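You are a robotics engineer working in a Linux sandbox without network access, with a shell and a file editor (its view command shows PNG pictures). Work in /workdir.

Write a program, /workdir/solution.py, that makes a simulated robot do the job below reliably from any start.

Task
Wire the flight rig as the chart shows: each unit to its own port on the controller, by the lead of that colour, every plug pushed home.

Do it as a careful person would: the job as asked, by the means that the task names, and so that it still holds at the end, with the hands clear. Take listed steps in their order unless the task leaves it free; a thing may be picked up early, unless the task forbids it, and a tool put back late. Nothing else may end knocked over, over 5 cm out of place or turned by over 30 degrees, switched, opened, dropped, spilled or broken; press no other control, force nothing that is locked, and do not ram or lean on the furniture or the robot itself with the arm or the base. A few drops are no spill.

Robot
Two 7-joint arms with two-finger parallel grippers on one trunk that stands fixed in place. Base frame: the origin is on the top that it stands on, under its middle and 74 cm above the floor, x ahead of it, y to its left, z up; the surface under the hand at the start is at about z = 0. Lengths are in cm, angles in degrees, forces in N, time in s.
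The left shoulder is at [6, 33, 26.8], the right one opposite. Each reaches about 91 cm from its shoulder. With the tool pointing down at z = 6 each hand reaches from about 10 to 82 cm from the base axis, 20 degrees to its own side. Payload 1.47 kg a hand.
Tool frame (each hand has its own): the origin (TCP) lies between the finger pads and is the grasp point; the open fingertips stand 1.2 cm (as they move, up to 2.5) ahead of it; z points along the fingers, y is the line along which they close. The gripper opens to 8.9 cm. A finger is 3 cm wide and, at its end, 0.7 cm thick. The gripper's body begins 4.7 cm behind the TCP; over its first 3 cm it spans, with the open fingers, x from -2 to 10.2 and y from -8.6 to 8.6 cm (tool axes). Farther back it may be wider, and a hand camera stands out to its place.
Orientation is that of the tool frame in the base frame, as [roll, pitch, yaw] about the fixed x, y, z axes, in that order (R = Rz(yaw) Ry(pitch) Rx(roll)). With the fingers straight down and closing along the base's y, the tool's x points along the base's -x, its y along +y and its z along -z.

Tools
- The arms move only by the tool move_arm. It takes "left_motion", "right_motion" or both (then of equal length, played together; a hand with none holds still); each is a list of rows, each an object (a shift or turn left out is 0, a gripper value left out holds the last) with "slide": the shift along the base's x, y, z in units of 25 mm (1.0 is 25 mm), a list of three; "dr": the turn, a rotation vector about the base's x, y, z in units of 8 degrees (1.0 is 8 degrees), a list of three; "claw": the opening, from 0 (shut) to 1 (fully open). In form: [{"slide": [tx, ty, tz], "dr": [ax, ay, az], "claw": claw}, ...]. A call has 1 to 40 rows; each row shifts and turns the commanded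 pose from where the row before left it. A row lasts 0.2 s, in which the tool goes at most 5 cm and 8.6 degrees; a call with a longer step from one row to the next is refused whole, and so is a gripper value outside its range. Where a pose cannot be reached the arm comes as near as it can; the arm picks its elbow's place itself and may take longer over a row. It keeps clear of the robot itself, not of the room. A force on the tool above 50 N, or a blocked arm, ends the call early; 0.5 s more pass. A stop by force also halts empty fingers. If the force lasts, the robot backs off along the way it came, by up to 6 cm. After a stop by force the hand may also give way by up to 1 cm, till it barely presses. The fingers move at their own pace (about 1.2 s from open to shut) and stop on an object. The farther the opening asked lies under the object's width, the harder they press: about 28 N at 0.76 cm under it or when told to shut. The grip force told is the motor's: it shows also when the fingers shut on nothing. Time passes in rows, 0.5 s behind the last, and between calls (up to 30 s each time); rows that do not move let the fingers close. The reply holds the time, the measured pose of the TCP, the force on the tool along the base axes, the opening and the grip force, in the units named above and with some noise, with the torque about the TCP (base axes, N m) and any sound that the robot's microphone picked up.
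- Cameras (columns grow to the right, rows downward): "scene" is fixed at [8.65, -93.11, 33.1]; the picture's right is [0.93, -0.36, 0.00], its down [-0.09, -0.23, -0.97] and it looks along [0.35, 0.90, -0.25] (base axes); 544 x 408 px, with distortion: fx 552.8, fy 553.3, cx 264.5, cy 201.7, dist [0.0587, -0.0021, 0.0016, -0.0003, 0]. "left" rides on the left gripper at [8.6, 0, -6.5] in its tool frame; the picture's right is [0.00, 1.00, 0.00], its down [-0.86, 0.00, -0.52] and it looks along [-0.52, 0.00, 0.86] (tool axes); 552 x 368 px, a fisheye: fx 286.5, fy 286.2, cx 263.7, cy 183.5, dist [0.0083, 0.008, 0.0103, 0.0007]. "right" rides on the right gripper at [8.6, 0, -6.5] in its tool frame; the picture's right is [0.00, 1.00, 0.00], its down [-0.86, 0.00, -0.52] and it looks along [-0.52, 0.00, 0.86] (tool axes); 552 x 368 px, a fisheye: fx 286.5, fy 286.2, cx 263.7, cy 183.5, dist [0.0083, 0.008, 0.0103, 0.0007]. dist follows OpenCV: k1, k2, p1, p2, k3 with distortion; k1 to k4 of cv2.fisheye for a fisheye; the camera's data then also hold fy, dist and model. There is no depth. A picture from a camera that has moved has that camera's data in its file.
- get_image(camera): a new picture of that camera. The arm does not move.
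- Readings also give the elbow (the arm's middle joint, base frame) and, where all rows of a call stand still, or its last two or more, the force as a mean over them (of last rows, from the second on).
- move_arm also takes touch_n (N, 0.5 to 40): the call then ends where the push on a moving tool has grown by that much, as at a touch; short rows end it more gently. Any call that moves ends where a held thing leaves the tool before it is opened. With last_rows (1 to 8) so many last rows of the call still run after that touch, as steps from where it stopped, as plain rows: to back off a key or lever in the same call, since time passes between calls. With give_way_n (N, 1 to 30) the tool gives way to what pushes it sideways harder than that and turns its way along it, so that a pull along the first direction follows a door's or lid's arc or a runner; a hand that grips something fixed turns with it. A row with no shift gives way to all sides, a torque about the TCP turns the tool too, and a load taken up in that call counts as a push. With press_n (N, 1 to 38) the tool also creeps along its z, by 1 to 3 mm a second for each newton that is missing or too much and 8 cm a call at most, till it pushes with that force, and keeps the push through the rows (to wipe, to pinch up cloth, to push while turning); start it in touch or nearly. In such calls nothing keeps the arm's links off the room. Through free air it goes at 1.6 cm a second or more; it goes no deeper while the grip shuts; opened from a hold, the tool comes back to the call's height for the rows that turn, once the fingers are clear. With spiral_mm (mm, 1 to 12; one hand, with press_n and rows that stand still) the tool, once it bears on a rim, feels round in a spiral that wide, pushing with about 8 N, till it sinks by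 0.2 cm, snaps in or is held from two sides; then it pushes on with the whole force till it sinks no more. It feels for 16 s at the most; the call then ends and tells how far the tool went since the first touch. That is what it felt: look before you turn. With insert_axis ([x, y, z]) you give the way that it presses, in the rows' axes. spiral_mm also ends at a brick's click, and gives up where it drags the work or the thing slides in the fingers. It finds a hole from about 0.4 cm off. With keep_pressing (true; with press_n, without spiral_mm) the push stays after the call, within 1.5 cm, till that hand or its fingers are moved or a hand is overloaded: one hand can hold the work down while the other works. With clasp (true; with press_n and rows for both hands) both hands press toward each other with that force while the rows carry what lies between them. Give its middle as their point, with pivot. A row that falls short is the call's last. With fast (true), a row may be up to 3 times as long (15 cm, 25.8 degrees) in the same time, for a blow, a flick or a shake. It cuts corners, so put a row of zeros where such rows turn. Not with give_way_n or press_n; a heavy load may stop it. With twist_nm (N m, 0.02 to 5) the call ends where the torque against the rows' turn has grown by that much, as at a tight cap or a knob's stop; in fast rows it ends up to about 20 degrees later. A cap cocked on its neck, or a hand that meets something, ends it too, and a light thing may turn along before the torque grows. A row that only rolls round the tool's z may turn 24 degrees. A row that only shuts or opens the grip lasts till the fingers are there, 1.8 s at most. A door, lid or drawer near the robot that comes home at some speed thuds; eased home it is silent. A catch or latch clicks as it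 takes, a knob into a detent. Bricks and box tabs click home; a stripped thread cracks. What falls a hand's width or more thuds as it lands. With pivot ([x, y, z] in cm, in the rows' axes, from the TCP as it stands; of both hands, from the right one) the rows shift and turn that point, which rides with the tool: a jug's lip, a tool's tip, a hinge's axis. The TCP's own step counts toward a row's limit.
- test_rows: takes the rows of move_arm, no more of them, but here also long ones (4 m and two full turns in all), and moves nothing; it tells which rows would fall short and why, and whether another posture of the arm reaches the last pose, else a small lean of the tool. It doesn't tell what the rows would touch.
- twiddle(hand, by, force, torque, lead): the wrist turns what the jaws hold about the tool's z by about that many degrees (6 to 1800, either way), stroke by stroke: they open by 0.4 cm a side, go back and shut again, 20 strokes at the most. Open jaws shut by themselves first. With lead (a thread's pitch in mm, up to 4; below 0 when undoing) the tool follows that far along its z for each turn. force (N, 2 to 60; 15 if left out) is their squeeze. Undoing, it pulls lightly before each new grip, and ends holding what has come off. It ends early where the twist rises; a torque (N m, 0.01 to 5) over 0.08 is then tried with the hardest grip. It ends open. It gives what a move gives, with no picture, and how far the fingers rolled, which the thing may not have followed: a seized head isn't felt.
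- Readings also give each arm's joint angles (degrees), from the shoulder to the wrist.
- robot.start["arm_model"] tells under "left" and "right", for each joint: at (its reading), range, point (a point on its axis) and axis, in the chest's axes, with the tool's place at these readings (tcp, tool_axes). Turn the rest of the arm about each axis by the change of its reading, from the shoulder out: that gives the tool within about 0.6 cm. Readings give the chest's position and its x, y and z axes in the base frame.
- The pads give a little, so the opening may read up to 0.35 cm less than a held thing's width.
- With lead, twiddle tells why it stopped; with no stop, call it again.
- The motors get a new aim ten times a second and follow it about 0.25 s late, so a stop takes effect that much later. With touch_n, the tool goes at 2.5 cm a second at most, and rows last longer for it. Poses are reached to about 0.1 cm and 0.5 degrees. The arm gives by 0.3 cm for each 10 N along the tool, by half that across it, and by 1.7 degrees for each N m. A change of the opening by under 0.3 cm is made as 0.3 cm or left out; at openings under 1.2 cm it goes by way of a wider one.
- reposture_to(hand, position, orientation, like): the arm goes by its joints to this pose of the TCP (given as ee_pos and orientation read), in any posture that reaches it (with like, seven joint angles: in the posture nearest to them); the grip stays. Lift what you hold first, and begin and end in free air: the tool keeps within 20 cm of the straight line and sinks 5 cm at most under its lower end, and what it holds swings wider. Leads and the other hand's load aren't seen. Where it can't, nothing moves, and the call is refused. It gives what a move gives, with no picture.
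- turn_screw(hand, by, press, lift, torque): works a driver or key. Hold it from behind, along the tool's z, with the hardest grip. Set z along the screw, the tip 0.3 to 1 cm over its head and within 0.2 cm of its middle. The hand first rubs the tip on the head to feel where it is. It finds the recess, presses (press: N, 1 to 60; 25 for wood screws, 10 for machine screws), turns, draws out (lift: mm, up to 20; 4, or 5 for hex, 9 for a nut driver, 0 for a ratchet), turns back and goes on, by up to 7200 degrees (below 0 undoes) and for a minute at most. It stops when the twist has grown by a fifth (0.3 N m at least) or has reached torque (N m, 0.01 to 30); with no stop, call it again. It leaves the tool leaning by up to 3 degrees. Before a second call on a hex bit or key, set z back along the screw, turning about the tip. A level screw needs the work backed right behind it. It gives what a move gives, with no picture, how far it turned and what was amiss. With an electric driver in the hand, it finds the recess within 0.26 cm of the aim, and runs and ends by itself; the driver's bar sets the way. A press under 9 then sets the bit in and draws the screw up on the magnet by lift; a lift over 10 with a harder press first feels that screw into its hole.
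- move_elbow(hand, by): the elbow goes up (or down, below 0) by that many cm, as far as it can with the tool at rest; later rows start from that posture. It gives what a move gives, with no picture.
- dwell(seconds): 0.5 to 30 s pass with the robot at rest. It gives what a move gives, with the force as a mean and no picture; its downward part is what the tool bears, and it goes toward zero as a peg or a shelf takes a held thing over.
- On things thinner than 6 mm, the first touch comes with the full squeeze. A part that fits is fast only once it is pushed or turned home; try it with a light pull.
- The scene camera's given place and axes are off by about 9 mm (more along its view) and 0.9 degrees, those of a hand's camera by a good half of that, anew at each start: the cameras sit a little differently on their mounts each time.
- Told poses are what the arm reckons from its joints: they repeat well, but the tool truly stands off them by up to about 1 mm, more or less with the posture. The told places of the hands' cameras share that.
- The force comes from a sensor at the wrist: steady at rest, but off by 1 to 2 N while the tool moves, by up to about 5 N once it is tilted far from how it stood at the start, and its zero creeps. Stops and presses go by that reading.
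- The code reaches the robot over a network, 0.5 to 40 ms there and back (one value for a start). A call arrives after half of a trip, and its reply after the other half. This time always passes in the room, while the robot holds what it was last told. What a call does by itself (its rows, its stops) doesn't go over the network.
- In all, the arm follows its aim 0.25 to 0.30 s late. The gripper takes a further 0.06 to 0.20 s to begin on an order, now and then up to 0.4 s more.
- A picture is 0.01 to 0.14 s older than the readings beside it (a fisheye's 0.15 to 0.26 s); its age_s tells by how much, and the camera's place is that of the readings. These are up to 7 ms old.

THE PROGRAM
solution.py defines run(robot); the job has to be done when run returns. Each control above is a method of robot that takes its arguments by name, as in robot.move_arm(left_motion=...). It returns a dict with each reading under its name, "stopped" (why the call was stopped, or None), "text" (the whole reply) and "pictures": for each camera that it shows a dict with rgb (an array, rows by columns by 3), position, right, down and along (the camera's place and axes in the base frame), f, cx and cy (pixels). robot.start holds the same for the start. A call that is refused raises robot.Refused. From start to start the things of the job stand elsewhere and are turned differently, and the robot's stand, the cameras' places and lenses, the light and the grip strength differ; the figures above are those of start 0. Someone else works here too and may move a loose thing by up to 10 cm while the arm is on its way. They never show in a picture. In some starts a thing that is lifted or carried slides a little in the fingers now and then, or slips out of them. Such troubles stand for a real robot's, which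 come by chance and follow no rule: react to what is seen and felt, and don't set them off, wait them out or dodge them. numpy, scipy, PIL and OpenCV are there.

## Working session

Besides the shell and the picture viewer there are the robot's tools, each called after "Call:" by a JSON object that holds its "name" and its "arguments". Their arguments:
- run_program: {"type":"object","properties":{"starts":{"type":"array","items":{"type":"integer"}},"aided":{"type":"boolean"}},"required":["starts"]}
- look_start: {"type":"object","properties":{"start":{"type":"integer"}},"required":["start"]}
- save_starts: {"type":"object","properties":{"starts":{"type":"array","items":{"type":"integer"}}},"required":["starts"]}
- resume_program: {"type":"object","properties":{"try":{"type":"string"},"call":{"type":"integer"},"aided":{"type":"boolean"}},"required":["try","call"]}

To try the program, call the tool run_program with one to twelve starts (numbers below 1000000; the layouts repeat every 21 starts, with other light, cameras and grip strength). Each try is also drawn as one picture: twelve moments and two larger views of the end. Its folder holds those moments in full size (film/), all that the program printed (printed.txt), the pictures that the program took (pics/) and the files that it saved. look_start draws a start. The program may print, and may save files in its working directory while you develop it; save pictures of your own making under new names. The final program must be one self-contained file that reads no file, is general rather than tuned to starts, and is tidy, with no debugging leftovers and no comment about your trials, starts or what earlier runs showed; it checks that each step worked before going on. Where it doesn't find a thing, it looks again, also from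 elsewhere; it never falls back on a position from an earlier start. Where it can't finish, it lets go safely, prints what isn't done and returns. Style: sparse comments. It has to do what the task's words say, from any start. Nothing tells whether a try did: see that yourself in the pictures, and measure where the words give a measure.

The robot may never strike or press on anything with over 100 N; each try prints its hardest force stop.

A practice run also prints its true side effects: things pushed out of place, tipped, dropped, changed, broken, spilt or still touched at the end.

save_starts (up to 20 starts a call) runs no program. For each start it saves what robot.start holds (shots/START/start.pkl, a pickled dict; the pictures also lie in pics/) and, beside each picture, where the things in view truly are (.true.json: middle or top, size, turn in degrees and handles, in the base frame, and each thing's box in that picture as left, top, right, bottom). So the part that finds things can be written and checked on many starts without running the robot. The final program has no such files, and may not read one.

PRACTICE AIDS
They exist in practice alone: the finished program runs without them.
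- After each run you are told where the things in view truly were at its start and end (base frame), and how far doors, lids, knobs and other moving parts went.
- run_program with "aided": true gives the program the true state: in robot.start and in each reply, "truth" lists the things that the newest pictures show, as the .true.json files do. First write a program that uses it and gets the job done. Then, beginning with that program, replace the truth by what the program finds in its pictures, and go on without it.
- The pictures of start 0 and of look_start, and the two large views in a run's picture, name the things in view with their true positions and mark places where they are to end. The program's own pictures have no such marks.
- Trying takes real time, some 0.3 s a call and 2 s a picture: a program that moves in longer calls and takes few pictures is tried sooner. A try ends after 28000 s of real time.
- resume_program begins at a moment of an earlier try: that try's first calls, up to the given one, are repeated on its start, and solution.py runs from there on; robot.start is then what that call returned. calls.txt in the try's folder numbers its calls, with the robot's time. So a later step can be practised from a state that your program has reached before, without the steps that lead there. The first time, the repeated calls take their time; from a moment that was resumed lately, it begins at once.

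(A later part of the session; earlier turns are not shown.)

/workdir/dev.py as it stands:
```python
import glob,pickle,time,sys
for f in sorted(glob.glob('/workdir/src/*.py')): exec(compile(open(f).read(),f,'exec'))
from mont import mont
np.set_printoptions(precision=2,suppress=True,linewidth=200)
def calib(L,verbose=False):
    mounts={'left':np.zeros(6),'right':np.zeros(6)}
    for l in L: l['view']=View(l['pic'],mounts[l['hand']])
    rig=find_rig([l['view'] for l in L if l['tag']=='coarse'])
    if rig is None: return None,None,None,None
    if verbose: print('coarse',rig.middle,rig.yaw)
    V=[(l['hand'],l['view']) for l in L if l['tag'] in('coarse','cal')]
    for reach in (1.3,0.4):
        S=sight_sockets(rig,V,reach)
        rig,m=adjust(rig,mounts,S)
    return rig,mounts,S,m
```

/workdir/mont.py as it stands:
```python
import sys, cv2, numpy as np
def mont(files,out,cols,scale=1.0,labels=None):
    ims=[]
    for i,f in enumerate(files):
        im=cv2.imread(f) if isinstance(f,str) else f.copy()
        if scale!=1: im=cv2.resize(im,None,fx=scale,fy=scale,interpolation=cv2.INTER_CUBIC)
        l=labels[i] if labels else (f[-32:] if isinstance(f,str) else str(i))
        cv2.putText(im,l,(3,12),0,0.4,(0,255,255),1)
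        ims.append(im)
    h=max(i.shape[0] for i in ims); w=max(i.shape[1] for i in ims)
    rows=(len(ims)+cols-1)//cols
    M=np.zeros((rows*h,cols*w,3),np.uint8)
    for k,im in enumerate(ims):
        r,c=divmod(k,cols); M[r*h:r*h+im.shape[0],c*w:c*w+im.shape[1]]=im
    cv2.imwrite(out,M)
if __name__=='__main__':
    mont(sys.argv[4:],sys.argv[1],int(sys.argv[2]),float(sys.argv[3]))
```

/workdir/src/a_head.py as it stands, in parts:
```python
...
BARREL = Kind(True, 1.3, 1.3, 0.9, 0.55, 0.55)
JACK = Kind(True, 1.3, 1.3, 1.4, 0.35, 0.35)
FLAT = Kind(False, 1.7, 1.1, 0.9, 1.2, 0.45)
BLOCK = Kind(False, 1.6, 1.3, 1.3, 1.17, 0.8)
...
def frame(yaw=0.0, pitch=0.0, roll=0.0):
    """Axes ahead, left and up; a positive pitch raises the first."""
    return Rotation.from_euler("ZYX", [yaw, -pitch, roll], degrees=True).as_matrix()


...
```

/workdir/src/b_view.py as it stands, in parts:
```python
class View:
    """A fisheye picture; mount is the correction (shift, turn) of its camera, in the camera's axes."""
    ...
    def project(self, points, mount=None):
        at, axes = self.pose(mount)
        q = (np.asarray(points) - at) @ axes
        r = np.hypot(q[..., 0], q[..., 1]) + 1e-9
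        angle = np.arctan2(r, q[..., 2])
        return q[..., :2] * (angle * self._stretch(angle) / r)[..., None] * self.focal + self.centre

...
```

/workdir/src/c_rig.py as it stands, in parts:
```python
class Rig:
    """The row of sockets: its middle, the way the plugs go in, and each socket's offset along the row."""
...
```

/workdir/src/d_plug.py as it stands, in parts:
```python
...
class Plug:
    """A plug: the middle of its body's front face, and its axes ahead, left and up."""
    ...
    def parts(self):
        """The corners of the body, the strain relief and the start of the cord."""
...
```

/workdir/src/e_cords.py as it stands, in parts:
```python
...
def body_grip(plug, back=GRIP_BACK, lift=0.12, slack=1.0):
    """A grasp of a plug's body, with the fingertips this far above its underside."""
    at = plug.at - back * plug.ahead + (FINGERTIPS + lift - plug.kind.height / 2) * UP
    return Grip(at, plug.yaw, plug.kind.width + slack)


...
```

Call:
{"name": "run_program", "arguments": {"starts": [1,2,3,4,5,7,8,9,10,11,12,13], "aided": true}}

```text
start 1: the program ran to its end; ended at 855 s after 573 calls; force stops 0; side effects: none; picture: runs/012_start1/film.png
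truly, at the start (base frame, cm): red rig lead middle [28.2, 40.1, 0.2]; red plug middle [40.9, 37.4, 0.7], turned -127.0 degrees; red plug middle [34.2, 28.6, 0.7], turned -127.0 degrees; yellow rig lead middle [18.5, 10.5, 0.2]; yellow plug middle [29.9, 17.4, 0.7], turned -82.0 degrees; yellow plug middle [30.8, 6.6, 0.7], turned -83.0 degrees; blue rig lead middle [38.2, 4.5, 0.5]; blue plug middle [39.3, -6.7, 0.6], turned -102.0 degrees; blue plug middle [41.6, 4.0, 0.6], turned -102.0 degrees; green rig lead middle [18.7, -1.8, 0.2]; green plug middle [28.3, -11.3, 0.7], turned -118.0 degrees; green plug middle [31.0, -1.3, 0.7], turned -115.0 degrees; orange rig lead middle [28.0, -25.3, 0.2]; orange plug middle [40.1, -30.4, 0.7], turned -88.0 degrees; orange plug middle [39.7, -19.4, 0.7], turned -88.0 degrees; wiring chart middle [66.2, -5.9, 13.3], turned -93.0 degrees
truly, at the end (base frame, cm): red rig lead middle [31.5, 17.4, 2.2]; red plug middle [42.6, 26.5, 4.5], turned -90.0 degrees; red plug middle [42.6, 8.8, 4.5], turned -90.0 degrees; yellow rig lead middle [31.3, 11.5, 2.1]; yellow plug middle [42.9, 16.5, 4.5], turned -90.0 degrees; yellow plug middle [42.8, 5.0, 4.5], turned -90.0 degrees; blue rig lead middle [27.7, -5.7, 1.5]; blue plug middle [42.6, -13.5, 4.5], turned -90.0 degrees; blue plug middle [25.0, -7.6, 0.6], turned -85.0 degrees; green rig lead middle [31.7, -12.5, 2.1]; green plug middle [42.8, -22.0, 4.5], turned -90.0 degrees; green plug middle [42.8, -2.6, 4.5], turned -90.0 degrees; orange rig lead middle [32.3, -18.5, 2.1]; orange plug middle [42.7, -30.5, 4.5], turned -90.0 degrees; orange plug middle [42.7, -6.4, 4.5], turned -90.0 degrees; wiring chart middle [66.2, -5.9, 13.3], turned -93.0 degrees
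home 9, setbacks 11, calls 573, pics 120, cpu 41, wall 1012

start 2: the program ran to its end; ended at 781 s after 528 calls; force stops 0; side effects: none; picture: runs/012_start2/film.png
truly, at the start (base frame, cm): red rig lead middle [15.7, 14.9, 0.3]; red plug middle [23.5, 25.3, 0.7], turned -62.0 degrees; red plug middle [28.7, 15.5, 0.7], turned -62.0 degrees; yellow rig lead middle [27.0, 15.6, 0.6]; yellow plug middle [40.3, 20.5, 0.7], turned -110.0 degrees; yellow plug middle [36.5, 10.2, 0.7], turned -110.0 degrees; blue rig lead middle [25.1, -0.7, 0.2]; blue plug middle [36.4, -7.1, 0.6], turned -91.0 degrees; blue plug middle [37.0, 3.9, 0.6], turned -94.0 degrees; green rig lead middle [21.5, -11.4, 0.3]; green plug middle [34.6, -12.0, 0.7], turned -68.0 degrees; green plug middle [30.4, -1.8, 0.7], turned -68.0 degrees; orange rig lead middle [24.4, -37.6, 0.2]; orange plug middle [37.1, -41.0, 0.7], turned -80.0 degrees; orange plug middle [35.2, -30.1, 0.7], turned -80.0 degrees; wiring chart middle [64.9, 0.3, 13.3], turned -88.0 degrees
truly, at the end (base frame, cm): red rig lead middle [31.6, 17.8, 2.2]; red plug middle [42.6, 26.5, 4.5], turned -90.0 degrees; red plug middle [42.6, 8.8, 4.6], turned -91.0 degrees; yellow rig lead middle [32.2, 7.4, 2.4]; yellow plug middle [42.8, 16.5, 4.5], turned -90.0 degrees; yellow plug middle [42.8, 5.0, 4.5], turned -90.0 degrees; blue rig lead middle [31.3, -6.3, 2.1]; blue plug middle [42.6, -13.5, 4.5], turned -90.0 degrees; blue plug middle [42.6, 1.2, 4.4], turned -90.0 degrees; green rig lead middle [31.7, -12.4, 2.2]; green plug middle [42.8, -22.0, 4.5], turned -90.0 degrees; green plug middle [42.8, -2.6, 4.5], turned -90.0 degrees; orange rig lead middle [32.3, -18.4, 2.3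]; orange plug middle [42.8, -30.5, 4.5], turned -90.0 degrees; orange plug middle [42.8, -6.4, 4.5], turned -90.0 degrees
the red plug isn't where it was
home 10, setbacks 3, calls 528, pics 109, cpu 33, wall 968

start 3: the program ran to its end; ended at 896 s after 579 calls; force stops 0; side effects: none; picture: runs/012_start3/film.png
truly, at the start (base frame, cm): red rig lead middle [29.7, 35.2, 0.2]; red plug middle [41.7, 39.9, 0.7], turned -94.0 degrees; red plug middle [41.0, 28.9, 0.7], turned -94.0 degrees; yellow rig lead middle [23.1, 15.5, 0.2]; yellow plug middle [34.2, 21.5, 0.7], turned -84.0 degrees; yellow plug middle [35.7, 11.7, 0.7], turned -88.0 degrees; blue rig lead middle [25.9, 12.9, 0.3]; blue plug middle [36.3, 5.4, 0.6], turned -100.0 degrees; blue plug middle [38.5, 16.1, 0.6], turned -100.0 degrees; green rig lead middle [20.5, -6.3, 0.2]; green plug middle [31.9, -12.7, 0.7], turned -95.0 degrees; green plug middle [32.8, -1.8, 0.7], turned -95.0 degrees; orange rig lead middle [25.5, -39.3, 0.2]; orange plug middle [38.5, -41.4, 0.7], turned -74.0 degrees; orange plug middle [35.5, -30.8, 0.7], turned -74.0 degrees; wiring chart middle [64.3, -1.0, 13.3], turned -89.0 degrees
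truly, at the end (base frame, cm): red rig lead middle [31.5, 17.5, 2.2]; red plug middle [42.6, 26.5, 4.5], turned -90.0 degrees; red plug middle [42.6, 8.8, 4.5], turned -91.0 degrees; yellow rig lead middle [31.2, 10.9, 2.1]; yellow plug middle [42.9, 16.5, 4.5], turned -90.0 degrees; yellow plug middle [42.8, 5.0, 4.5], turned -90.0 degrees; blue rig lead middle [31.3, -6.3, 2.1]; blue plug middle [42.6, -13.5, 4.5], turned -90.0 degrees; blue plug middle [42.6, 1.2, 4.4], turned -90.0 degrees; green rig lead middle [26.1, -3.3, 1.2]; green plug middle [26.8, -16.5, 0.7], turned -134.0 degrees; green plug middle [42.8, -2.6, 4.5], turned -90.0 degrees; orange rig lead middle [32.2, -18.4, 2.7]; orange plug middle [42.8, -30.5, 4.5], turned -90.0 degrees; orange plug middle [42.8, -6.4, 4.5], turned -90.0 degrees
home 9, setbacks 8, calls 579, pics 121, cpu 38, wall 975

start 4: the program ran to its end; ended at 909 s after 605 calls; force stops 0; side effects: none; picture: runs/012_start4/film.png
truly, at the start (base frame, cm): red rig lead middle [23.7, 24.4, 0.2]; red plug middle [34.1, 32.2, 0.7], turned -78.0 degrees; red plug middle [36.3, 21.4, 0.7], turned -78.0 degrees; yellow rig lead middle [28.8, 8.4, 0.2]; yellow plug middle [41.5, 11.9, 0.7], turned -99.0 degrees; yellow plug middle [39.7, 1.0, 0.7], turned -100.0 degrees; blue rig lead middle [20.9, -6.4, 0.2]; blue plug middle [33.4, -9.9, 0.6], turned -81.0 degrees; blue plug middle [31.5, 0.8, 0.6], turned -82.0 degrees; green rig lead middle [21.8, -18.8, 0.2]; green plug middle [29.9, -29.0, 0.7], turned -117.0 degrees; green plug middle [34.9, -19.2, 0.7], turned -117.0 degrees; orange rig lead middle [26.9, -35.5, 0.2]; orange plug middle [33.3, -47.0, 0.7], turned -126.0 degrees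; orange plug middle [39.8, -38.1, 0.7], turned -126.0 degrees; wiring chart middle [65.1, -5.5, 13.3], turned -94.0 degrees
truly, at the end (base frame, cm): red rig lead middle [31.5, 12.7, 2.2]; red plug middle [42.6, 21.5, 4.5], turned -90.0 degrees; red plug middle [42.6, 3.8, 4.5], turned -90.0 degrees; yellow rig lead middle [31.2, 6.1, 2.1]; yellow plug middle [42.8, 11.5, 4.5], turned -90.0 degrees; yellow plug middle [42.8, 0.0, 4.5], turned -90.0 degrees; blue rig lead middle [31.4, -11.9, 2.2]; blue plug middle [42.6, -18.5, 4.5], turned -90.0 degrees; blue plug middle [42.6, -3.8, 4.5], turned -90.0 degrees; green rig lead middle [31.7, -17.1, 2.2]; green plug middle [42.7, -27.0, 4.5], turned -90.0 degrees; green plug middle [42.8, -7.6, 4.5], turned -90.0 degrees; orange rig lead middle [32.3, -23.4, 2.2]; orange plug middle [42.7, -35.5, 4.5], turned -90.0 degrees; orange plug middle [42.7, -11.5, 4.5], turned -89.0 degrees; wiring chart middle [65.1, -5.5, 13.3], turned -94.0 degrees
home 10, setbacks 9, calls 605, pics 125, cpu 39, wall 1055

start 5: the program ran to its end; ended at 858 s after 557 calls; force stops 0; side effects: none; picture: runs/012_start5/film.png
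truly, at the start (base frame, cm): red rig lead middle [30.6, 44.6, 0.2]; red plug middle [43.3, 47.2, 0.7], turned -104.0 degrees; red plug middle [40.7, 36.5, 0.7], turned -104.0 degrees; yellow rig lead middle [26.8, 15.6, 0.3]; yellow plug middle [39.7, 18.5, 0.7], turned -102.0 degrees; yellow plug middle [37.3, 7.7, 0.7], turned -102.0 degrees; blue rig lead middle [22.1, 12.0, 0.2]; blue plug middle [30.6, 2.3, 0.6], turned -114.0 degrees; blue plug middle [35.0, 12.3, 0.6], turned -113.0 degrees; green rig lead middle [25.7, -13.4, 0.4]; green plug middle [38.0, -15.0, 0.7], turned -68.0 degrees; green plug middle [35.9, -4.4, 0.7], turned -68.0 degrees; orange rig lead middle [25.8, -23.8, 0.2]; orange plug middle [35.4, -32.8, 0.7], turned -109.0 degrees; orange plug middle [38.8, -22.3, 0.7], turned -109.0 degrees; wiring chart middle [65.3, -1.9, 13.3], turned -89.0 degrees
truly, at the end (base frame, cm): red rig lead middle [31.5, 27.6, 2.2]; red plug middle [42.6, 36.5, 4.5], turned -90.0 degrees; red plug middle [42.6, 18.8, 4.5], turned -90.0 degrees; yellow rig lead middle [31.2, 20.9, 2.1]; yellow plug middle [42.9, 26.5, 4.5], turned -90.0 degrees; yellow plug middle [42.9, 15.0, 4.5], turned -90.0 degrees; blue rig lead middle [19.9, 17.8, 0.2]; blue plug middle [23.5, 10.8, 0.6], turned -109.0 degrees; blue plug middle [35.0, 12.3, 0.6], turned -112.0 degrees; green rig lead middle [31.7, -2.4, 2.2]; green plug middle [42.8, -12.0, 4.5], turned -90.0 degrees; green plug middle [42.8, 7.4, 4.5], turned -90.0 degrees; orange rig lead middle [32.4, -8.4, 2.1]; orange plug middle [42.8, -20.5, 4.5], turned -90.0 degrees; orange plug middle [42.7, 3.6, 4.4], turned -91.0 degrees
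no room to take hold of the blue lead
no room to take hold of the blue lead
home 8, setbacks 11, calls 557, pics 118, cpu 37, wall 982

start 7: the program ran to its end; ended at 902 s after 576 calls; force stops 0; side effects: none; picture: runs/012_start7/film.png
truly, at the start (base frame, cm): red rig lead middle [16.2, 13.8, 0.2]; red plug middle [25.0, 23.4, 0.7], turned -68.0 degrees; red plug middle [29.2, 13.2, 0.7], turned -68.0 degrees; yellow rig lead middle [27.7, 11.7, 0.3]; yellow plug middle [36.4, 21.6, 0.7], turned -66.0 degrees; yellow plug middle [40.9, 11.4, 0.7], turned -66.0 degrees; blue rig lead middle [27.0, -10.2, 0.3]; blue plug middle [40.0, -10.5, 0.6], turned -66.0 degrees; blue plug middle [35.5, -0.5, 0.6], turned -66.0 degrees; green rig lead middle [17.2, -18.3, 0.3]; green plug middle [28.8, -24.4, 0.7], turned -93.0 degrees; green plug middle [29.4, -13.3, 0.7], turned -92.0 degrees; orange rig lead middle [16.9, -19.9, 0.2]; orange plug middle [25.8, -29.4, 0.7], turned -114.0 degrees; orange plug middle [30.2, -19.4, 0.7], turned -111.0 degrees; wiring chart middle [65.4, -4.4, 13.3], turned -91.0 degrees
truly, at the end (base frame, cm): red rig lead middle [31.5, 17.3, 2.1]; red plug middle [42.6, 26.5, 4.5], turned -90.0 degrees; red plug middle [42.6, 8.8, 4.5], turned -90.0 degrees; yellow rig lead middle [31.2, 11.0, 2.2]; yellow plug middle [42.9, 16.5, 4.5], turned -90.0 degrees; yellow plug middle [42.8, 5.0, 4.5], turned -90.0 degrees; blue rig lead middle [31.3, -6.3, 2.1]; blue plug middle [42.6, -13.5, 4.5], turned -90.0 degrees; blue plug middle [42.6, 1.2, 4.5], turned -90.0 degrees; green rig lead middle [31.7, -12.4, 2.2]; green plug middle [42.8, -22.0, 4.5], turned -90.0 degrees; green plug middle [42.8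, -2.6, 4.5], turned -90.0 degrees; orange rig lead middle [32.4, -18.5, 2.3]; orange plug middle [42.8, -30.5, 4.5], turned -90.0 degrees; orange plug middle [42.7, -6.4, 4.5], turned -90.0 degrees; wiring chart middle [65.4, -4.4, 13.3], turned -91.0 degrees
home 10, setbacks 6, calls 576, pics 120, cpu 38, wall 1081

start 8: the program ran to its end; ended at 854 s after 570 calls; force stops 1, the hardest at 50 N; side effects: none; picture: runs/012_start8/film.png
truly, at the start (base frame, cm): red rig lead middle [28.7, 19.0, 0.3]; red plug middle [39.2, 26.4, 0.7], turned -80.0 degrees; red plug middle [41.2, 15.6, 0.7], turned -80.0 degrees; yellow rig lead middle [17.5, 15.4, 0.2]; yellow plug middle [30.5, 17.3, 0.7], turned -106.0 degrees; yellow plug middle [27.4, 6.8, 0.7], turned -106.0 degrees; blue rig lead middle [28.1, 0.0, 0.2]; blue plug middle [39.9, -4.6, 0.6], turned -88.0 degrees; blue plug middle [39.6, 6.3, 0.6], turned -88.0 degrees; green rig lead middle [20.0, -18.1, 0.2]; green plug middle [32.1, -23.1, 0.7], turned -88.0 degrees; green plug middle [31.7, -12.2, 0.7], turned -88.0 degrees; orange rig lead middle [27.2, -28.3, 0.2]; orange plug middle [37.4, -35.1, 0.7], turned -106.0 degrees; orange plug middle [40.4, -24.5, 0.7], turned -106.0 degrees; wiring chart middle [66.2, 4.1, 13.3], turned -94.0 degrees
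truly, at the end (base frame, cm): red rig lead middle [31.5, 17.5, 2.3]; red plug middle [42.6, 26.5, 4.5], turned -90.0 degrees; red plug middle [42.6, 8.8, 4.5], turned -90.0 degrees; yellow rig lead middle [31.3, 11.9, 1.3]; yellow plug middle [41.6, 13.2, 1.0], turned -130.0 degrees; yellow plug middle [42.8, 5.0, 4.5], turned -90.0 degrees; blue rig lead middle [31.3, -6.5, 2.1]; blue plug middle [42.5, -13.5, 4.5], turned -90.0 degrees; blue plug middle [42.6, 1.2, 4.5], turned -90.0 degrees; green rig lead middle [31.7, -12.7, 2.1]; green plug middle [42.8, -22.0, 4.5], turned -90.0 degrees; green plug middle [42.7, -2.6, 4.5], turned -90.0 degrees; orange rig lead middle [32.5, -19.4, 2.3]; orange plug middle [42.8, -30.5, 4.5], turned -90.0 degrees; orange plug middle [42.8, -6.4, 4.5], turned -90.0 degrees; wiring chart middle [66.2, 4.1, 13.3], turned -94.0 degrees
home 10, setbacks 4, calls 570, pics 113, cpu 32, wall 1021

start 9: the program ran to its end; ended at 909 s after 610 calls; force stops 0; side effects: none; picture: runs/012_start9/film.png
truly, at the start (base frame, cm): red rig lead middle [25.3, 29.9, 0.2]; red plug middle [36.2, 36.9, 0.7], turned -82.0 degrees; red plug middle [37.7, 26.0, 0.7], turned -82.0 degrees; yellow rig lead middle [17.3, 9.2, 0.3]; yellow plug middle [30.4, 10.1, 0.7], turned -111.0 degrees; yellow plug middle [26.5, -0.1, 0.7], turned -112.0 degrees; blue rig lead middle [22.1, -5.0, 0.3]; blue plug middle [35.1, -5.2, 0.6], turned -67.0 degrees; blue plug middle [30.5, 4.8, 0.6], turned -65.0 degrees; green rig lead middle [19.6, -16.0, 0.3]; green plug middle [31.6, -21.8, 0.7], turned -91.0 degrees; green plug middle [31.4, -10.9, 0.7], turned -95.0 degrees; orange rig lead middle [28.4, -34.1, 0.2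]; orange plug middle [36.7, -44.3, 0.7], turned -116.0 degrees; orange plug middle [41.5, -34.4, 0.7], turned -116.0 degrees; wiring chart middle [66.7, -12.3, 13.3], turned -91.0 degrees
truly, at the end (base frame, cm): red rig lead middle [31.5, 17.5, 2.2]; red plug middle [42.6, 26.5, 4.5], turned -90.0 degrees; red plug middle [42.6, 8.8, 4.5], turned -90.0 degrees; yellow rig lead middle [31.2, 11.5, 2.2]; yellow plug middle [42.8, 16.5, 4.5], turned -90.0 degrees; yellow plug middle [42.8, 5.0, 4.5], turned -90.0 degrees; blue rig lead middle [31.3, -6.1, 2.2]; blue plug middle [42.6, -13.5, 4.5], turned -90.0 degrees; blue plug middle [42.6, 1.2, 4.5], turned -90.0 degrees; green rig lead middle [31.7, -12.0, 2.1]; green plug middle [42.8, -22.0, 4.5], turned -90.0 degrees; green plug middle [42.8, -2.6, 4.5], turned -90.0 degrees; orange rig lead middle [32.3, -18.5, 2.3]; orange plug middle [42.7, -30.5, 4.5], turned -90.0 degrees; orange plug middle [42.7, -6.4, 4.5], turned -89.0 degrees; wiring chart middle [66.7, -12.3, 13.3], turned -91.0 degrees
home 10, setbacks 7, calls 610, pics 125, cpu 38, wall 1087

start 10: the program ran to its end; ended at 912 s after 614 calls; force stops 0; side effects: none; picture: runs/012_start10/film.png
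truly, at the start (base frame, cm): red rig lead middle [28.2, 30.0, 0.2]; red plug middle [37.1, 39.5, 0.7], turned -67.0 degrees; red plug middle [41.1, 29.3, 0.7], turned -70.0 degrees; yellow rig lead middle [25.7, 19.4, 0.4]; yellow plug middle [38.2, 23.2, 0.7], turned -100.0 degrees; yellow plug middle [36.9, 12.3, 0.7], turned -99.0 degrees; blue rig lead middle [26.8, -3.2, 0.2]; blue plug middle [40.1, -5.9, 0.6], turned -70.0 degrees; blue plug middle [36.4, 4.4, 0.6], turned -70.0 degrees; green rig lead middle [16.8, -14.3, 0.2]; green plug middle [28.5, -20.2, 0.7], turned -92.0 degrees; green plug middle [28.9, -9.2, 0.7], turned -92.0 degrees; orange rig lead middle [27.3, -38.0, 0.2]; orange plug middle [40.1, -41.0, 0.7], turned -78.0 degrees; orange plug middle [37.8, -30.2, 0.7], turned -78.0 degrees; wiring chart middle [64.5, 1.9, 13.3], turned -89.0 degrees
truly, at the end (base frame, cm): red rig lead middle [31.5, 17.4, 2.2]; red plug middle [42.6, 26.5, 4.5], turned -90.0 degrees; red plug middle [42.6, 8.8, 4.5], turned -90.0 degrees; yellow rig lead middle [31.2, 11.0, 2.1]; yellow plug middle [42.8, 16.5, 4.5], turned -90.0 degrees; yellow plug middle [42.8, 5.0, 4.5], turned -90.0 degrees; blue rig lead middle [31.4, -5.0, 2.1]; blue plug middle [42.6, -13.5, 4.5], turned -90.0 degrees; blue plug middle [42.6, 1.2, 4.5], turned -90.0 degrees; green rig lead middle [31.7, -12.2, 2.2]; green plug middle [42.8, -22.0, 4.5], turned -90.0 degrees; green plug middle [42.8, -2.6, 4.5], turned -90.0 degrees; orange rig lead middle [32.4, -18.3, 2.2]; orange plug middle [42.7, -30.5, 4.5], turned -90.0 degrees; orange plug middle [42.8, -6.4, 4.5], turned -90.0 degrees
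home 10, setbacks 7, calls 614, pics 126, cpu 37, wall 1084

start 11: the program ran to its end; ended at 870 s after 572 calls; force stops 0; side effects: none; picture: runs/012_start11/film.png
truly, at the start (base frame, cm): red rig lead middle [33.9, 37.1, 0.2]; red plug middle [46.8, 36.4, 0.7], turned -118.0 degrees; red plug middle [41.6, 26.7, 0.7], turned -118.0 degrees; yellow rig lead middle [19.9, 20.0, 0.2]; yellow plug middle [33.0, 19.4, 0.7], turned -117.0 degrees; yellow plug middle [27.9, 9.6, 0.7], turned -117.0 degrees; blue rig lead middle [27.6, -12.1, 0.2]; blue plug middle [40.5, -10.9, 0.6], turned -59.0 degrees; blue plug middle [34.9, -1.5, 0.6], turned -59.0 degrees; green rig lead middle [18.2, -14.4, 0.3]; green plug middle [31.4, -14.8, 0.7], turned -69.0 degrees; green plug middle [27.0, -4.8, 0.7], turned -67.0 degrees; orange rig lead middle [22.5, -33.3, 0.2]; orange plug middle [32.2, -42.3, 0.7], turned -108.0 degrees; orange plug middle [35.5, -31.8, 0.7], turned -108.0 degrees; wiring chart middle [65.3, 1.7, 13.3], turned -86.0 degrees
truly, at the end (base frame, cm): red rig lead middle [31.5, 17.5, 2.2]; red plug middle [42.6, 26.5, 4.5], turned -90.0 degrees; red plug middle [42.6, 8.8, 4.5], turned -90.0 degrees; yellow rig lead middle [31.2, 11.1, 2.2]; yellow plug middle [42.9, 16.5, 4.5], turned -90.0 degrees; yellow plug middle [42.8, 5.0, 4.5], turned -90.0 degrees; blue rig lead middle [31.4, -5.8, 2.0]; blue plug middle [42.6, -13.5, 4.5], turned -90.0 degrees; blue plug middle [42.6, 1.2, 4.5], turned -90.0 degrees; green rig lead middle [27.3, 4.1, 1.4]; green plug middle [21.7, -5.9, 0.7], turned -163.0 degrees; green plug middle [42.8, -2.6, 4.5], turned -90.0 degrees; orange rig lead middle [32.4, -18.5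, 2.2]; orange plug middle [42.8, -30.5, 4.5], turned -90.0 degrees; orange plug middle [42.8, -6.4, 4.5], turned -90.0 degrees
home 9, setbacks 8, calls 572, pics 121, cpu 39, wall 1051

start 12: the program ran to its end; ended at 809 s after 549 calls; force stops 0; side effects: none; picture: runs/012_start12/film.png
truly, at the start (base frame, cm): red rig lead middle [29.2, 35.7, 0.2]; red plug middle [39.9, 43.0, 0.7], turned -81.0 degrees; red plug middle [41.6, 32.1, 0.7], turned -81.0 degrees; yellow rig lead middle [15.2, 13.9, 0.2]; yellow plug middle [28.0, 16.8, 0.7], turned -102.0 degrees; yellow plug middle [25.7, 6.0, 0.7], turned -103.0 degrees; blue rig lead middle [29.1, 3.9, 0.2]; blue plug middle [41.4, -0.2, 0.6], turned -83.0 degrees; blue plug middle [40.0, 10.7, 0.6], turned -83.0 degrees; green rig lead middle [24.1, -4.8, 0.3]; green plug middle [37.1, -6.5, 0.7], turned -73.0 degrees; green plug middle [33.7, 3.9, 0.7], turned -72.0 degrees; orange rig lead middle [14.6, -13.2, 0.3]; orange plug middle [23.0, -23.0, 0.7], turned -117.0 degrees; orange plug middle [27.8, -13.4, 0.7], turned -111.0 degrees; wiring chart middle [65.3, 0.6, 13.3], turned -96.0 degrees
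truly, at the end (base frame, cm): red rig lead middle [31.5, 22.5, 2.1]; red plug middle [42.6, 31.5, 4.5], turned -90.0 degrees; red plug middle [42.6, 13.8, 4.5], turned -90.0 degrees; yellow rig lead middle [31.2, 16.0, 2.2]; yellow plug middle [42.8, 21.5, 4.5], turned -90.0 degrees; yellow plug middle [42.8, 10.0, 4.5], turned -90.0 degrees; blue rig lead middle [31.4, -0.3, 2.1]; blue plug middle [42.6, -8.5, 4.5], turned -90.0 degrees; blue plug middle [42.6, 6.2, 4.5], turned -90.0 degrees; green rig lead middle [31.7, -7.4, 2.2]; green plug middle [42.8, -17.0, 4.5], turned -90.0 degrees; green plug middle [42.8, 2.4, 4.5], turned -90.0 degrees; orange rig lead middle [32.4, -13.5, 2.2]; orange plug middle [42.8, -25.5, 4.5], turned -90.0 degrees; orange plug middle [42.8, -1.4, 4.5], turned -90.0 degrees
home 10, setbacks 3, calls 549, pics 109, cpu 33, wall 1003

start 13: the program ran to its end; ended at 750 s after 513 calls; force stops 0; side effects: none; picture: runs/012_start13/film.png
truly, at the start (base frame, cm): red rig lead middle [17.9, 17.9, 0.2]; red plug middle [26.4, 27.6, 0.7], turned -66.0 degrees; red plug middle [30.8, 17.5, 0.7], turned -66.0 degrees; yellow rig lead middle [18.8, -1.8, 0.3]; yellow plug middle [27.3, 8.3, 0.7], turned -65.0 degrees; yellow plug middle [32.0, -1.9, 0.7], turned -65.0 degrees; blue rig lead middle [24.9, -6.4, 0.3]; blue plug middle [31.4, -17.4, 0.6], turned -125.0 degrees; blue plug middle [37.8, -8.4, 0.6], turned -125.0 degrees; green rig lead middle [26.1, -34.5, 0.3]; green plug middle [39.2, -34.1, 0.7], turned -64.0 degrees; green plug middle [34.3, -24.3, 0.7], turned -63.0 degrees; orange rig lead middle [28.2, -44.4, 0.3]; orange plug middle [38.6, -52.4, 0.7], turned -103.0 degrees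; orange plug middle [41.0, -41.6, 0.7], turned -102.0 degrees; wiring chart middle [63.8, -17.8, 13.3], turned -92.0 degrees
truly, at the end (base frame, cm): red rig lead middle [31.5, 7.4, 2.2]; red plug middle [42.6, 16.5, 4.5], turned -90.0 degrees; red plug middle [42.6, -1.2, 4.5], turned -90.0 degrees; yellow rig lead middle [31.4, -0.7, 2.2]; yellow plug middle [42.8, 6.5, 4.5], turned -90.0 degrees; yellow plug middle [42.8, -5.0, 4.5], turned -90.0 degrees; blue rig lead middle [31.6, -14.3, 2.4]; blue plug middle [42.6, -23.5, 4.5], turned -90.0 degrees; blue plug middle [42.6, -8.8, 4.5], turned -90.0 degrees; green rig lead middle [33.0, -21.6, 2.4]; green plug middle [42.7, -32.0, 4.5], turned -91.0 degrees; green plug middle [42.8, -12.6, 4.5], turned -90.0 degrees; orange rig lead middle [32.8, -29.3, 2.7]; orange plug middle [42.7, -40.5, 4.5], turned -90.0 degrees; orange plug middle [42.8, -16.5, 4.5], turned -90.0 degrees; wiring chart middle [63.8, -17.8, 13.3], turned -92.0 degrees
home 10, setbacks 1, calls 513, pics 101, cpu 28, wall 884
```

```bash
cd /workdir && for s in 3 5 7 11; do echo == $s; grep -E 'None|tug|STOP|NOTE|spiral' runs/012_start$s/trace.txt | cut -c1-120 | sed 's/Grip//; s/  */ /g' | awk '{printf "%s%s", $0, (/tug width/ ? "\n" : " ; ")}'; echo; done; grep -hE 'STOP|NOTE|spiral' runs/012_start*/trace.txt | cut -c1-200 | head -20
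```

```text
== 3
[c151 p41] plan RADIO None -1.43 ['blue'] ; [c151 p41] tug ([28.51 10.65 2.61] 5 1.3) 0.40 [-7.97 0.64 -0. ] ; [c159 p41] tug width 0.28
[c173 p45] plan aileron None -1.50 ['blue'] ; [c173 p45] tug ([ 27.11 -12.11 2.61] -14 1.3) 0.41 [-5.91 -1.05 -0. ] ; [c181 p45] tug width 0.31
[c434 p94] plan aileron None -1.22 ['orange'] ; [c434 p94] tug ([ 24.18 -13.58 4.75] -45 1.3) 1.91 [-3.5 1.94 -0. ] ; [c440 p94] tug width 0.00
[c495 p105] plan aileron None -1.46 ['orange'] ; [c495 p105] tug ([ 24.16 -13.6 4.37] -47 1.3) 1.43 [-3.61 3.45 -0. ] ; [c501 p105] tug width 0.00
[c514 p109] plan aileron None -1.46 ['orange'] ; [c514 p109] tug ([ 24.19 -13.57 4.87] -46 1.3) 2.01 [-4.33 4.16 -0. ] ; [c519 p109] tug width 0.00
[c532 p113] plan aileron None -1.46 ['orange'] ; [c532 p113] tug ([ 24.19 -13.59 4.83] -46 1.3) 1.41 [-4.33 4.15 -0. ] ; [c538 p113] tug width 0.00
[c551 p117] plan aileron None -1.46 ['orange'] ; [c551 p117] tug ([ 24.19 -13.57 4.62] -45 1.3) 1.46 [-4.32 4.16 -0. ] ; [c556 p117] tug width 0.00
[c569 p121] plan aileron None -1.47 ['orange'] ; [c569 p121] tug ([ 24.2 -13.58 5.05] -46 1.3) 2.01 [-4.34 4.15 -0. ] ; [c574 p121] tug width 0.00

== 5
[c207 p49] plan battery None -1.47 [] ; [c207 p49] tug ([38.58 42.44 2.61] 39 1.3) 0.41 [-6.35 -2.94 -0. ] ; [c212 p49] tug width 0.33
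[c266 p60] plan AIR None -0.72 [] ; [c316 p72] plan airspeed None -0.57 ['orange'] ; [c316 p72] tug ([28.85 3.03 2.66] -23 2.4) 0.93 [-2.75 1.19 -0. ] ; [c322 p72] tug width 1.71
[c337 p76] plan elevator None -1.41 [] ; [c337 p76] tug ([ 33.31 -25.29 2.61] -65 1.3) 1.70 [-1.69 3.63 -0. ] ; [c342 p76] tug width 0.81
[c433 p94] plan elevator None -1.49 [] ; [c433 p94] tug ([ 30.52 -18.59 2.61] -62 1.3) 0.69 [-1.96 3.48 -0. ] ; [c438 p94] tug width 0.33
[c451 p98] plan airspeed None -1.48 ['orange', 'green'] ; [c451 p98] tug ([24.44 4.86 2.61] -22 1.3) 0.48 [-4.02 2.98 -0. ] ; [c456 p98] tug width 0.33
[c471 p102] plan elevator None -1.35 [] ; [c471 p102] tug ([ 28.51 -15.85 2.61] -56 1.3) 1.67 [-2.9 4.07 -0. ] ; [c476 p102] tug width 0.33
[c490 p106] plan AIR None -0.71 [] ; [c501 p110] plan airspeed None -0.60 ['orange'] ; [c501 p110] tug ([20.66 7.76 2.61] -22 1.3) 1.29 [-0.88 4.92 -0. ] ; [c506 p110] tug width 0.33

== 7
[c213 p50] spiral 31.8, -125.1, 128.9, -153.2, -72.7, -25.4] ; [c294 p65] spiral 24.1, -129.9, 127.9, -160.4, -69.3, -15.5] ; [c310 p69] plan AIL None -1.42 ['blue'] ; [c310 p69] tug ([ 24.47 -13.19 2.61] -2 1.3) 0.52 [-3.89 -0.93 -0. ] ; [c316 p69] tug width 0.32
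[c369 p81] plan ELEV None -0.62 [] ; [c369 p81] tug ([ 18.19 -14.47 2.61] -21 1.3) 0.48 [-0.47 2.96 -0. ] ; [c374 p81] tug width 0.27
[c387 p85] plan ELEV None -1.36 [] ; [c387 p85] tug ([ 25.17 -15.46 3.58] -35 1.3) 2.14 [ 1.13 10.94 -0. ] ; [c392 p85] tug width 0.00
[c491 p104] plan ELEV None -1.49 ['yellow', 'green'] ; [c491 p104] tug ([ 23.62 -15.46 2.61] 1 1.3) 0.67 [ 0.73 7.97 -0. ] ; [c496 p104] tug width 0.32
[c509 p108] plan ELEV None -1.47 ['green'] ; [c509 p108] tug ([ 23.55 -15.7 2.61] 65 1.3) 0.40 [ -0.47 -12.99 -0. ] ; [c515 p108] tug width 0.32
[c528 p112] plan ELEV None -1.36 ['yellow', 'green'] ; [c528 p112] tug ([ 26.55 -20.51 2.61] 34 1.3) 0.63 [-4.94 -3.4 -0. ] ; [c533 p112] tug width 0.32

== 11
[c72 p25] plan aileron None -0.72 [] ; [c72 p25] tug ([ 27.81 -16.33 2.61] 21 1.3) 0.23 [-3.96 0.58 -0. ] ; [c77 p25] tug width 0.81
[c133 p37] plan POWER None -1.21 [] ; [c133 p37] tug ([38.32 28.45 2.61] -29 1.3) 1.08 [-3.54 1.86 -0. ] ; [c137 p37] tug width 0.81
[c226 p56] plan battery None -4.23 [] ; [c226 p56] tug ([38.74 29.64 2.61] 32 1.3) 0.62 [-8.31 -3.46 -0. ] ; [c230 p56] tug width 0.27
[c287 p68] plan aileron None -1.46 ['orange'] ; [c287 p68] tug ([ 20.21 -17.66 2.61] 26 1.3) 0.49 [-0.26 -3.99 -0. ] ; [c293 p68] tug width 0.27
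[c347 p80] plan AIL None -1.40 ['blue'] ; [c347 p80] tug ([23.45 -6.38 2.61] 20 1.3) 0.47 [-2.97 -0.42 -0. ] ; [c352 p80] tug width 0.81
[c405 p92] plan airspeed None -0.96 [] ; [c405 p92] tug ([ 37.7 -13.61 2.61] 39 1.3) 1.14 [-3.85 -3.19 -0. ] ; [c410 p92] tug width 0.33
[c466 p103] plan aileron None -1.06 ['blue'] ; [c466 p103] tug ([ 22.81 -10.27 2.61] -46 1.3) 0.40 [-2.43 11.75 -0. ] ; [c471 p103] tug width 0.33
[c562 p121] plan aileron None -0.97 [] ; [c562 p121] tug ([22.8 -1.65 2.61] -57 1.3) 0.59 [-2.99 5.2 -0. ] ; [c567 p121] tug width 0.33

[c190 p47] STOP stopped in row 12 (right hand): it sank and bears again, or is held from two sides; the commanded pose is now the measured one
[c190 p47] spiral 0.0, -200.0]
[c396 p86] STOP stopped in row 5 (left hand): the force on the tool changed by as much as was asked; the commanded pose now lies on the row's line, as far along as the tool got
[c412 p90] STOP stopped in row 5 (left hand): the force on the tool changed by as much as was asked; the commanded pose now lies on the row's line, as far along as the tool got
[c428 p94] STOP stopped in row 4 (left hand): the force on the tool changed by as much as was asked; the commanded pose now lies on the row's line, as far along as the tool got
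[c136 p36] STOP stopped in row 12 (right hand): it sank and bears again, or is held from two sides; the commanded pose is now the measured one
[c136 p36] spiral 0, -200.0]
[c178 p44] STOP stopped in row 12 (left hand): it sank and bears again, or is held from two sides; the commanded pose is now the measured one
[c178 p44] spiral 80.0]
[c213 p50] spiral 31.8, -125.1, 128.9, -153.2, -72.7, -25.4]
[c294 p65] spiral  24.1, -129.9, 127.9, -160.4, -69.3, -15.5]
[c252 p54] STOP stopped in row 4 (left hand): the force on the tool passed its limit at 50 N (the readings are from after the stop); the commanded pose is now the measured one
[c304 p67] STOP stopped in row 7 (right hand): the force on the tool changed by as much as was asked; the commanded pose now lies on the row's line, as far along as the tool got
```

```bash
cd /workdir && cat > cv.py <<'E'
"""cv.py run n...: survey picture with the cloud drawn on it"""
from dev import *
def load(run):
    D=pickle.load(open(glob.glob(f'runs/{run}')[0]+'/log.pkl','rb'))
    D['views']={}
    for l in D['log']:
        if 'pic' in l:
            p=dict(l['pic']); p['rgb']=cv2.imdecode(p['rgb'],1); l['view']=D['views'][l['n']]=View(p,D['mounts'][l['hand']])
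    D['R']=Rig(*D['rig']); D['by']={l['n']:l for l in D['log'] if 'pic' in l}
    return D
KINDS=dict(red=BARREL,yellow=JACK,blue=FLAT,green=BLOCK,orange=BLOCK)
def draw(D,n):
    l=[l for l in D['log'] if 'cloud' in l and l['pics']==n][0]
    (c,at,ax),course,obs=l['cloud']; plug=Plug(c,KINDS[c],at,ax); obs=obs.astype(float)
    v=D['views'][n]; u0=v.project(plug.middle).astype(int); R=80
    pad=cv2.copyMakeBorder(v.rgb[:,:,::-1],R,R,R,R,0)
    a=cv2.resize(pad[u0[1]:u0[1]+2*R,u0[0]:u0[0]+2*R],(280,280),interpolation=cv2.INTER_CUBIC)
    b=np.full((280,280,3),255,np.uint8); f=lambda p:tuple(np.round((np.array(p)-plug.middle)[[1,0]]*20+140).astype(int).tolist())
    for p in obs[np.argsort(obs[:,2])]:
        col=cv2.applyColorMap(np.uint8([[min(255,p[2]*70)]]),cv2.COLORMAP_JET)[0,0].tolist(); cv2.circle(b,f(p),2,col,-1)
    for p in course: cv2.circle(b,f(p),2,(255,0,255),-1)
    for p in plug.parts()[0]: cv2.circle(b,f(p),1,(0,0,0),-1)
    g=body_grip(plug); h=g.opening/2+0.8
    cv2.polylines(b,[np.array([f(g.at+frame(g.yaw)@[x,y,0]) for x,y in ((1.2,h),(1.2,-h),(-1.2,-h),(-1.2,h))])],True,(0,0,0))
    return np.hstack([a,b])
if __name__=='__main__':
    ims=[];lab=[]
    for a in sys.argv[1:]:
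        run,ns=a.split(':'); D=load(run)
        for n in ns.split(','): ims.append(draw(D,int(n))); lab.append(f'{run} p{n}')
    mont(ims,'v/a.png',2,1.0,lab)
E
grep -E 'plan.*None' runs/012_start{3,5,7,11}/trace.txt | sed 's/.*start//; s/.trace.txt:.c[0-9]* / /' | tr '\n' ';'
```

```text
3 p41] plan RADIO None -1.43 ['blue'];3 p45] plan aileron None -1.50 ['blue'];3 p94] plan aileron None -1.22 ['orange'];3 p105] plan aileron None -1.46 ['orange'];3 p109] plan aileron None -1.46 ['orange'];3 p113] plan aileron None -1.46 ['orange'];3 p117] plan aileron None -1.46 ['orange'];3 p121] plan aileron None -1.47 ['orange'];5 p49] plan battery None -1.47 [];5 p60] plan AIR None -0.72 [];5 p72] plan airspeed None -0.57 ['orange'];5 p76] plan elevator None -1.41 [];5 p94] plan elevator None -1.49 [];5 p98] plan airspeed None -1.48 ['orange', 'green'];5 p102] plan elevator None -1.35 [];5 p106] plan AIR None -0.71 [];5 p110] plan airspeed None -0.60 ['orange'];7 p69] plan AIL None -1.42 ['blue'];7 p81] plan ELEV None -0.62 [];7 p85] plan ELEV None -1.36 [];7 p104] plan ELEV None -1.49 ['yellow', 'green'];7 p108] plan ELEV None -1.47 ['green'];7 p112] plan ELEV None -1.36 ['yellow', 'green'];11 p25] plan aileron None -0.72 [];11 p37] plan POWER None -1.21 [];11 p56] plan battery None -4.23 [];11 p68] plan aileron None -1.46 ['orange'];11 p80] plan AIL None -1.40 ['blue'];11 p92] plan airspeed None -0.96 [];11 p103] plan aileron None -1.06 ['blue'];11 p121] plan aileron None -0.97 [];
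```

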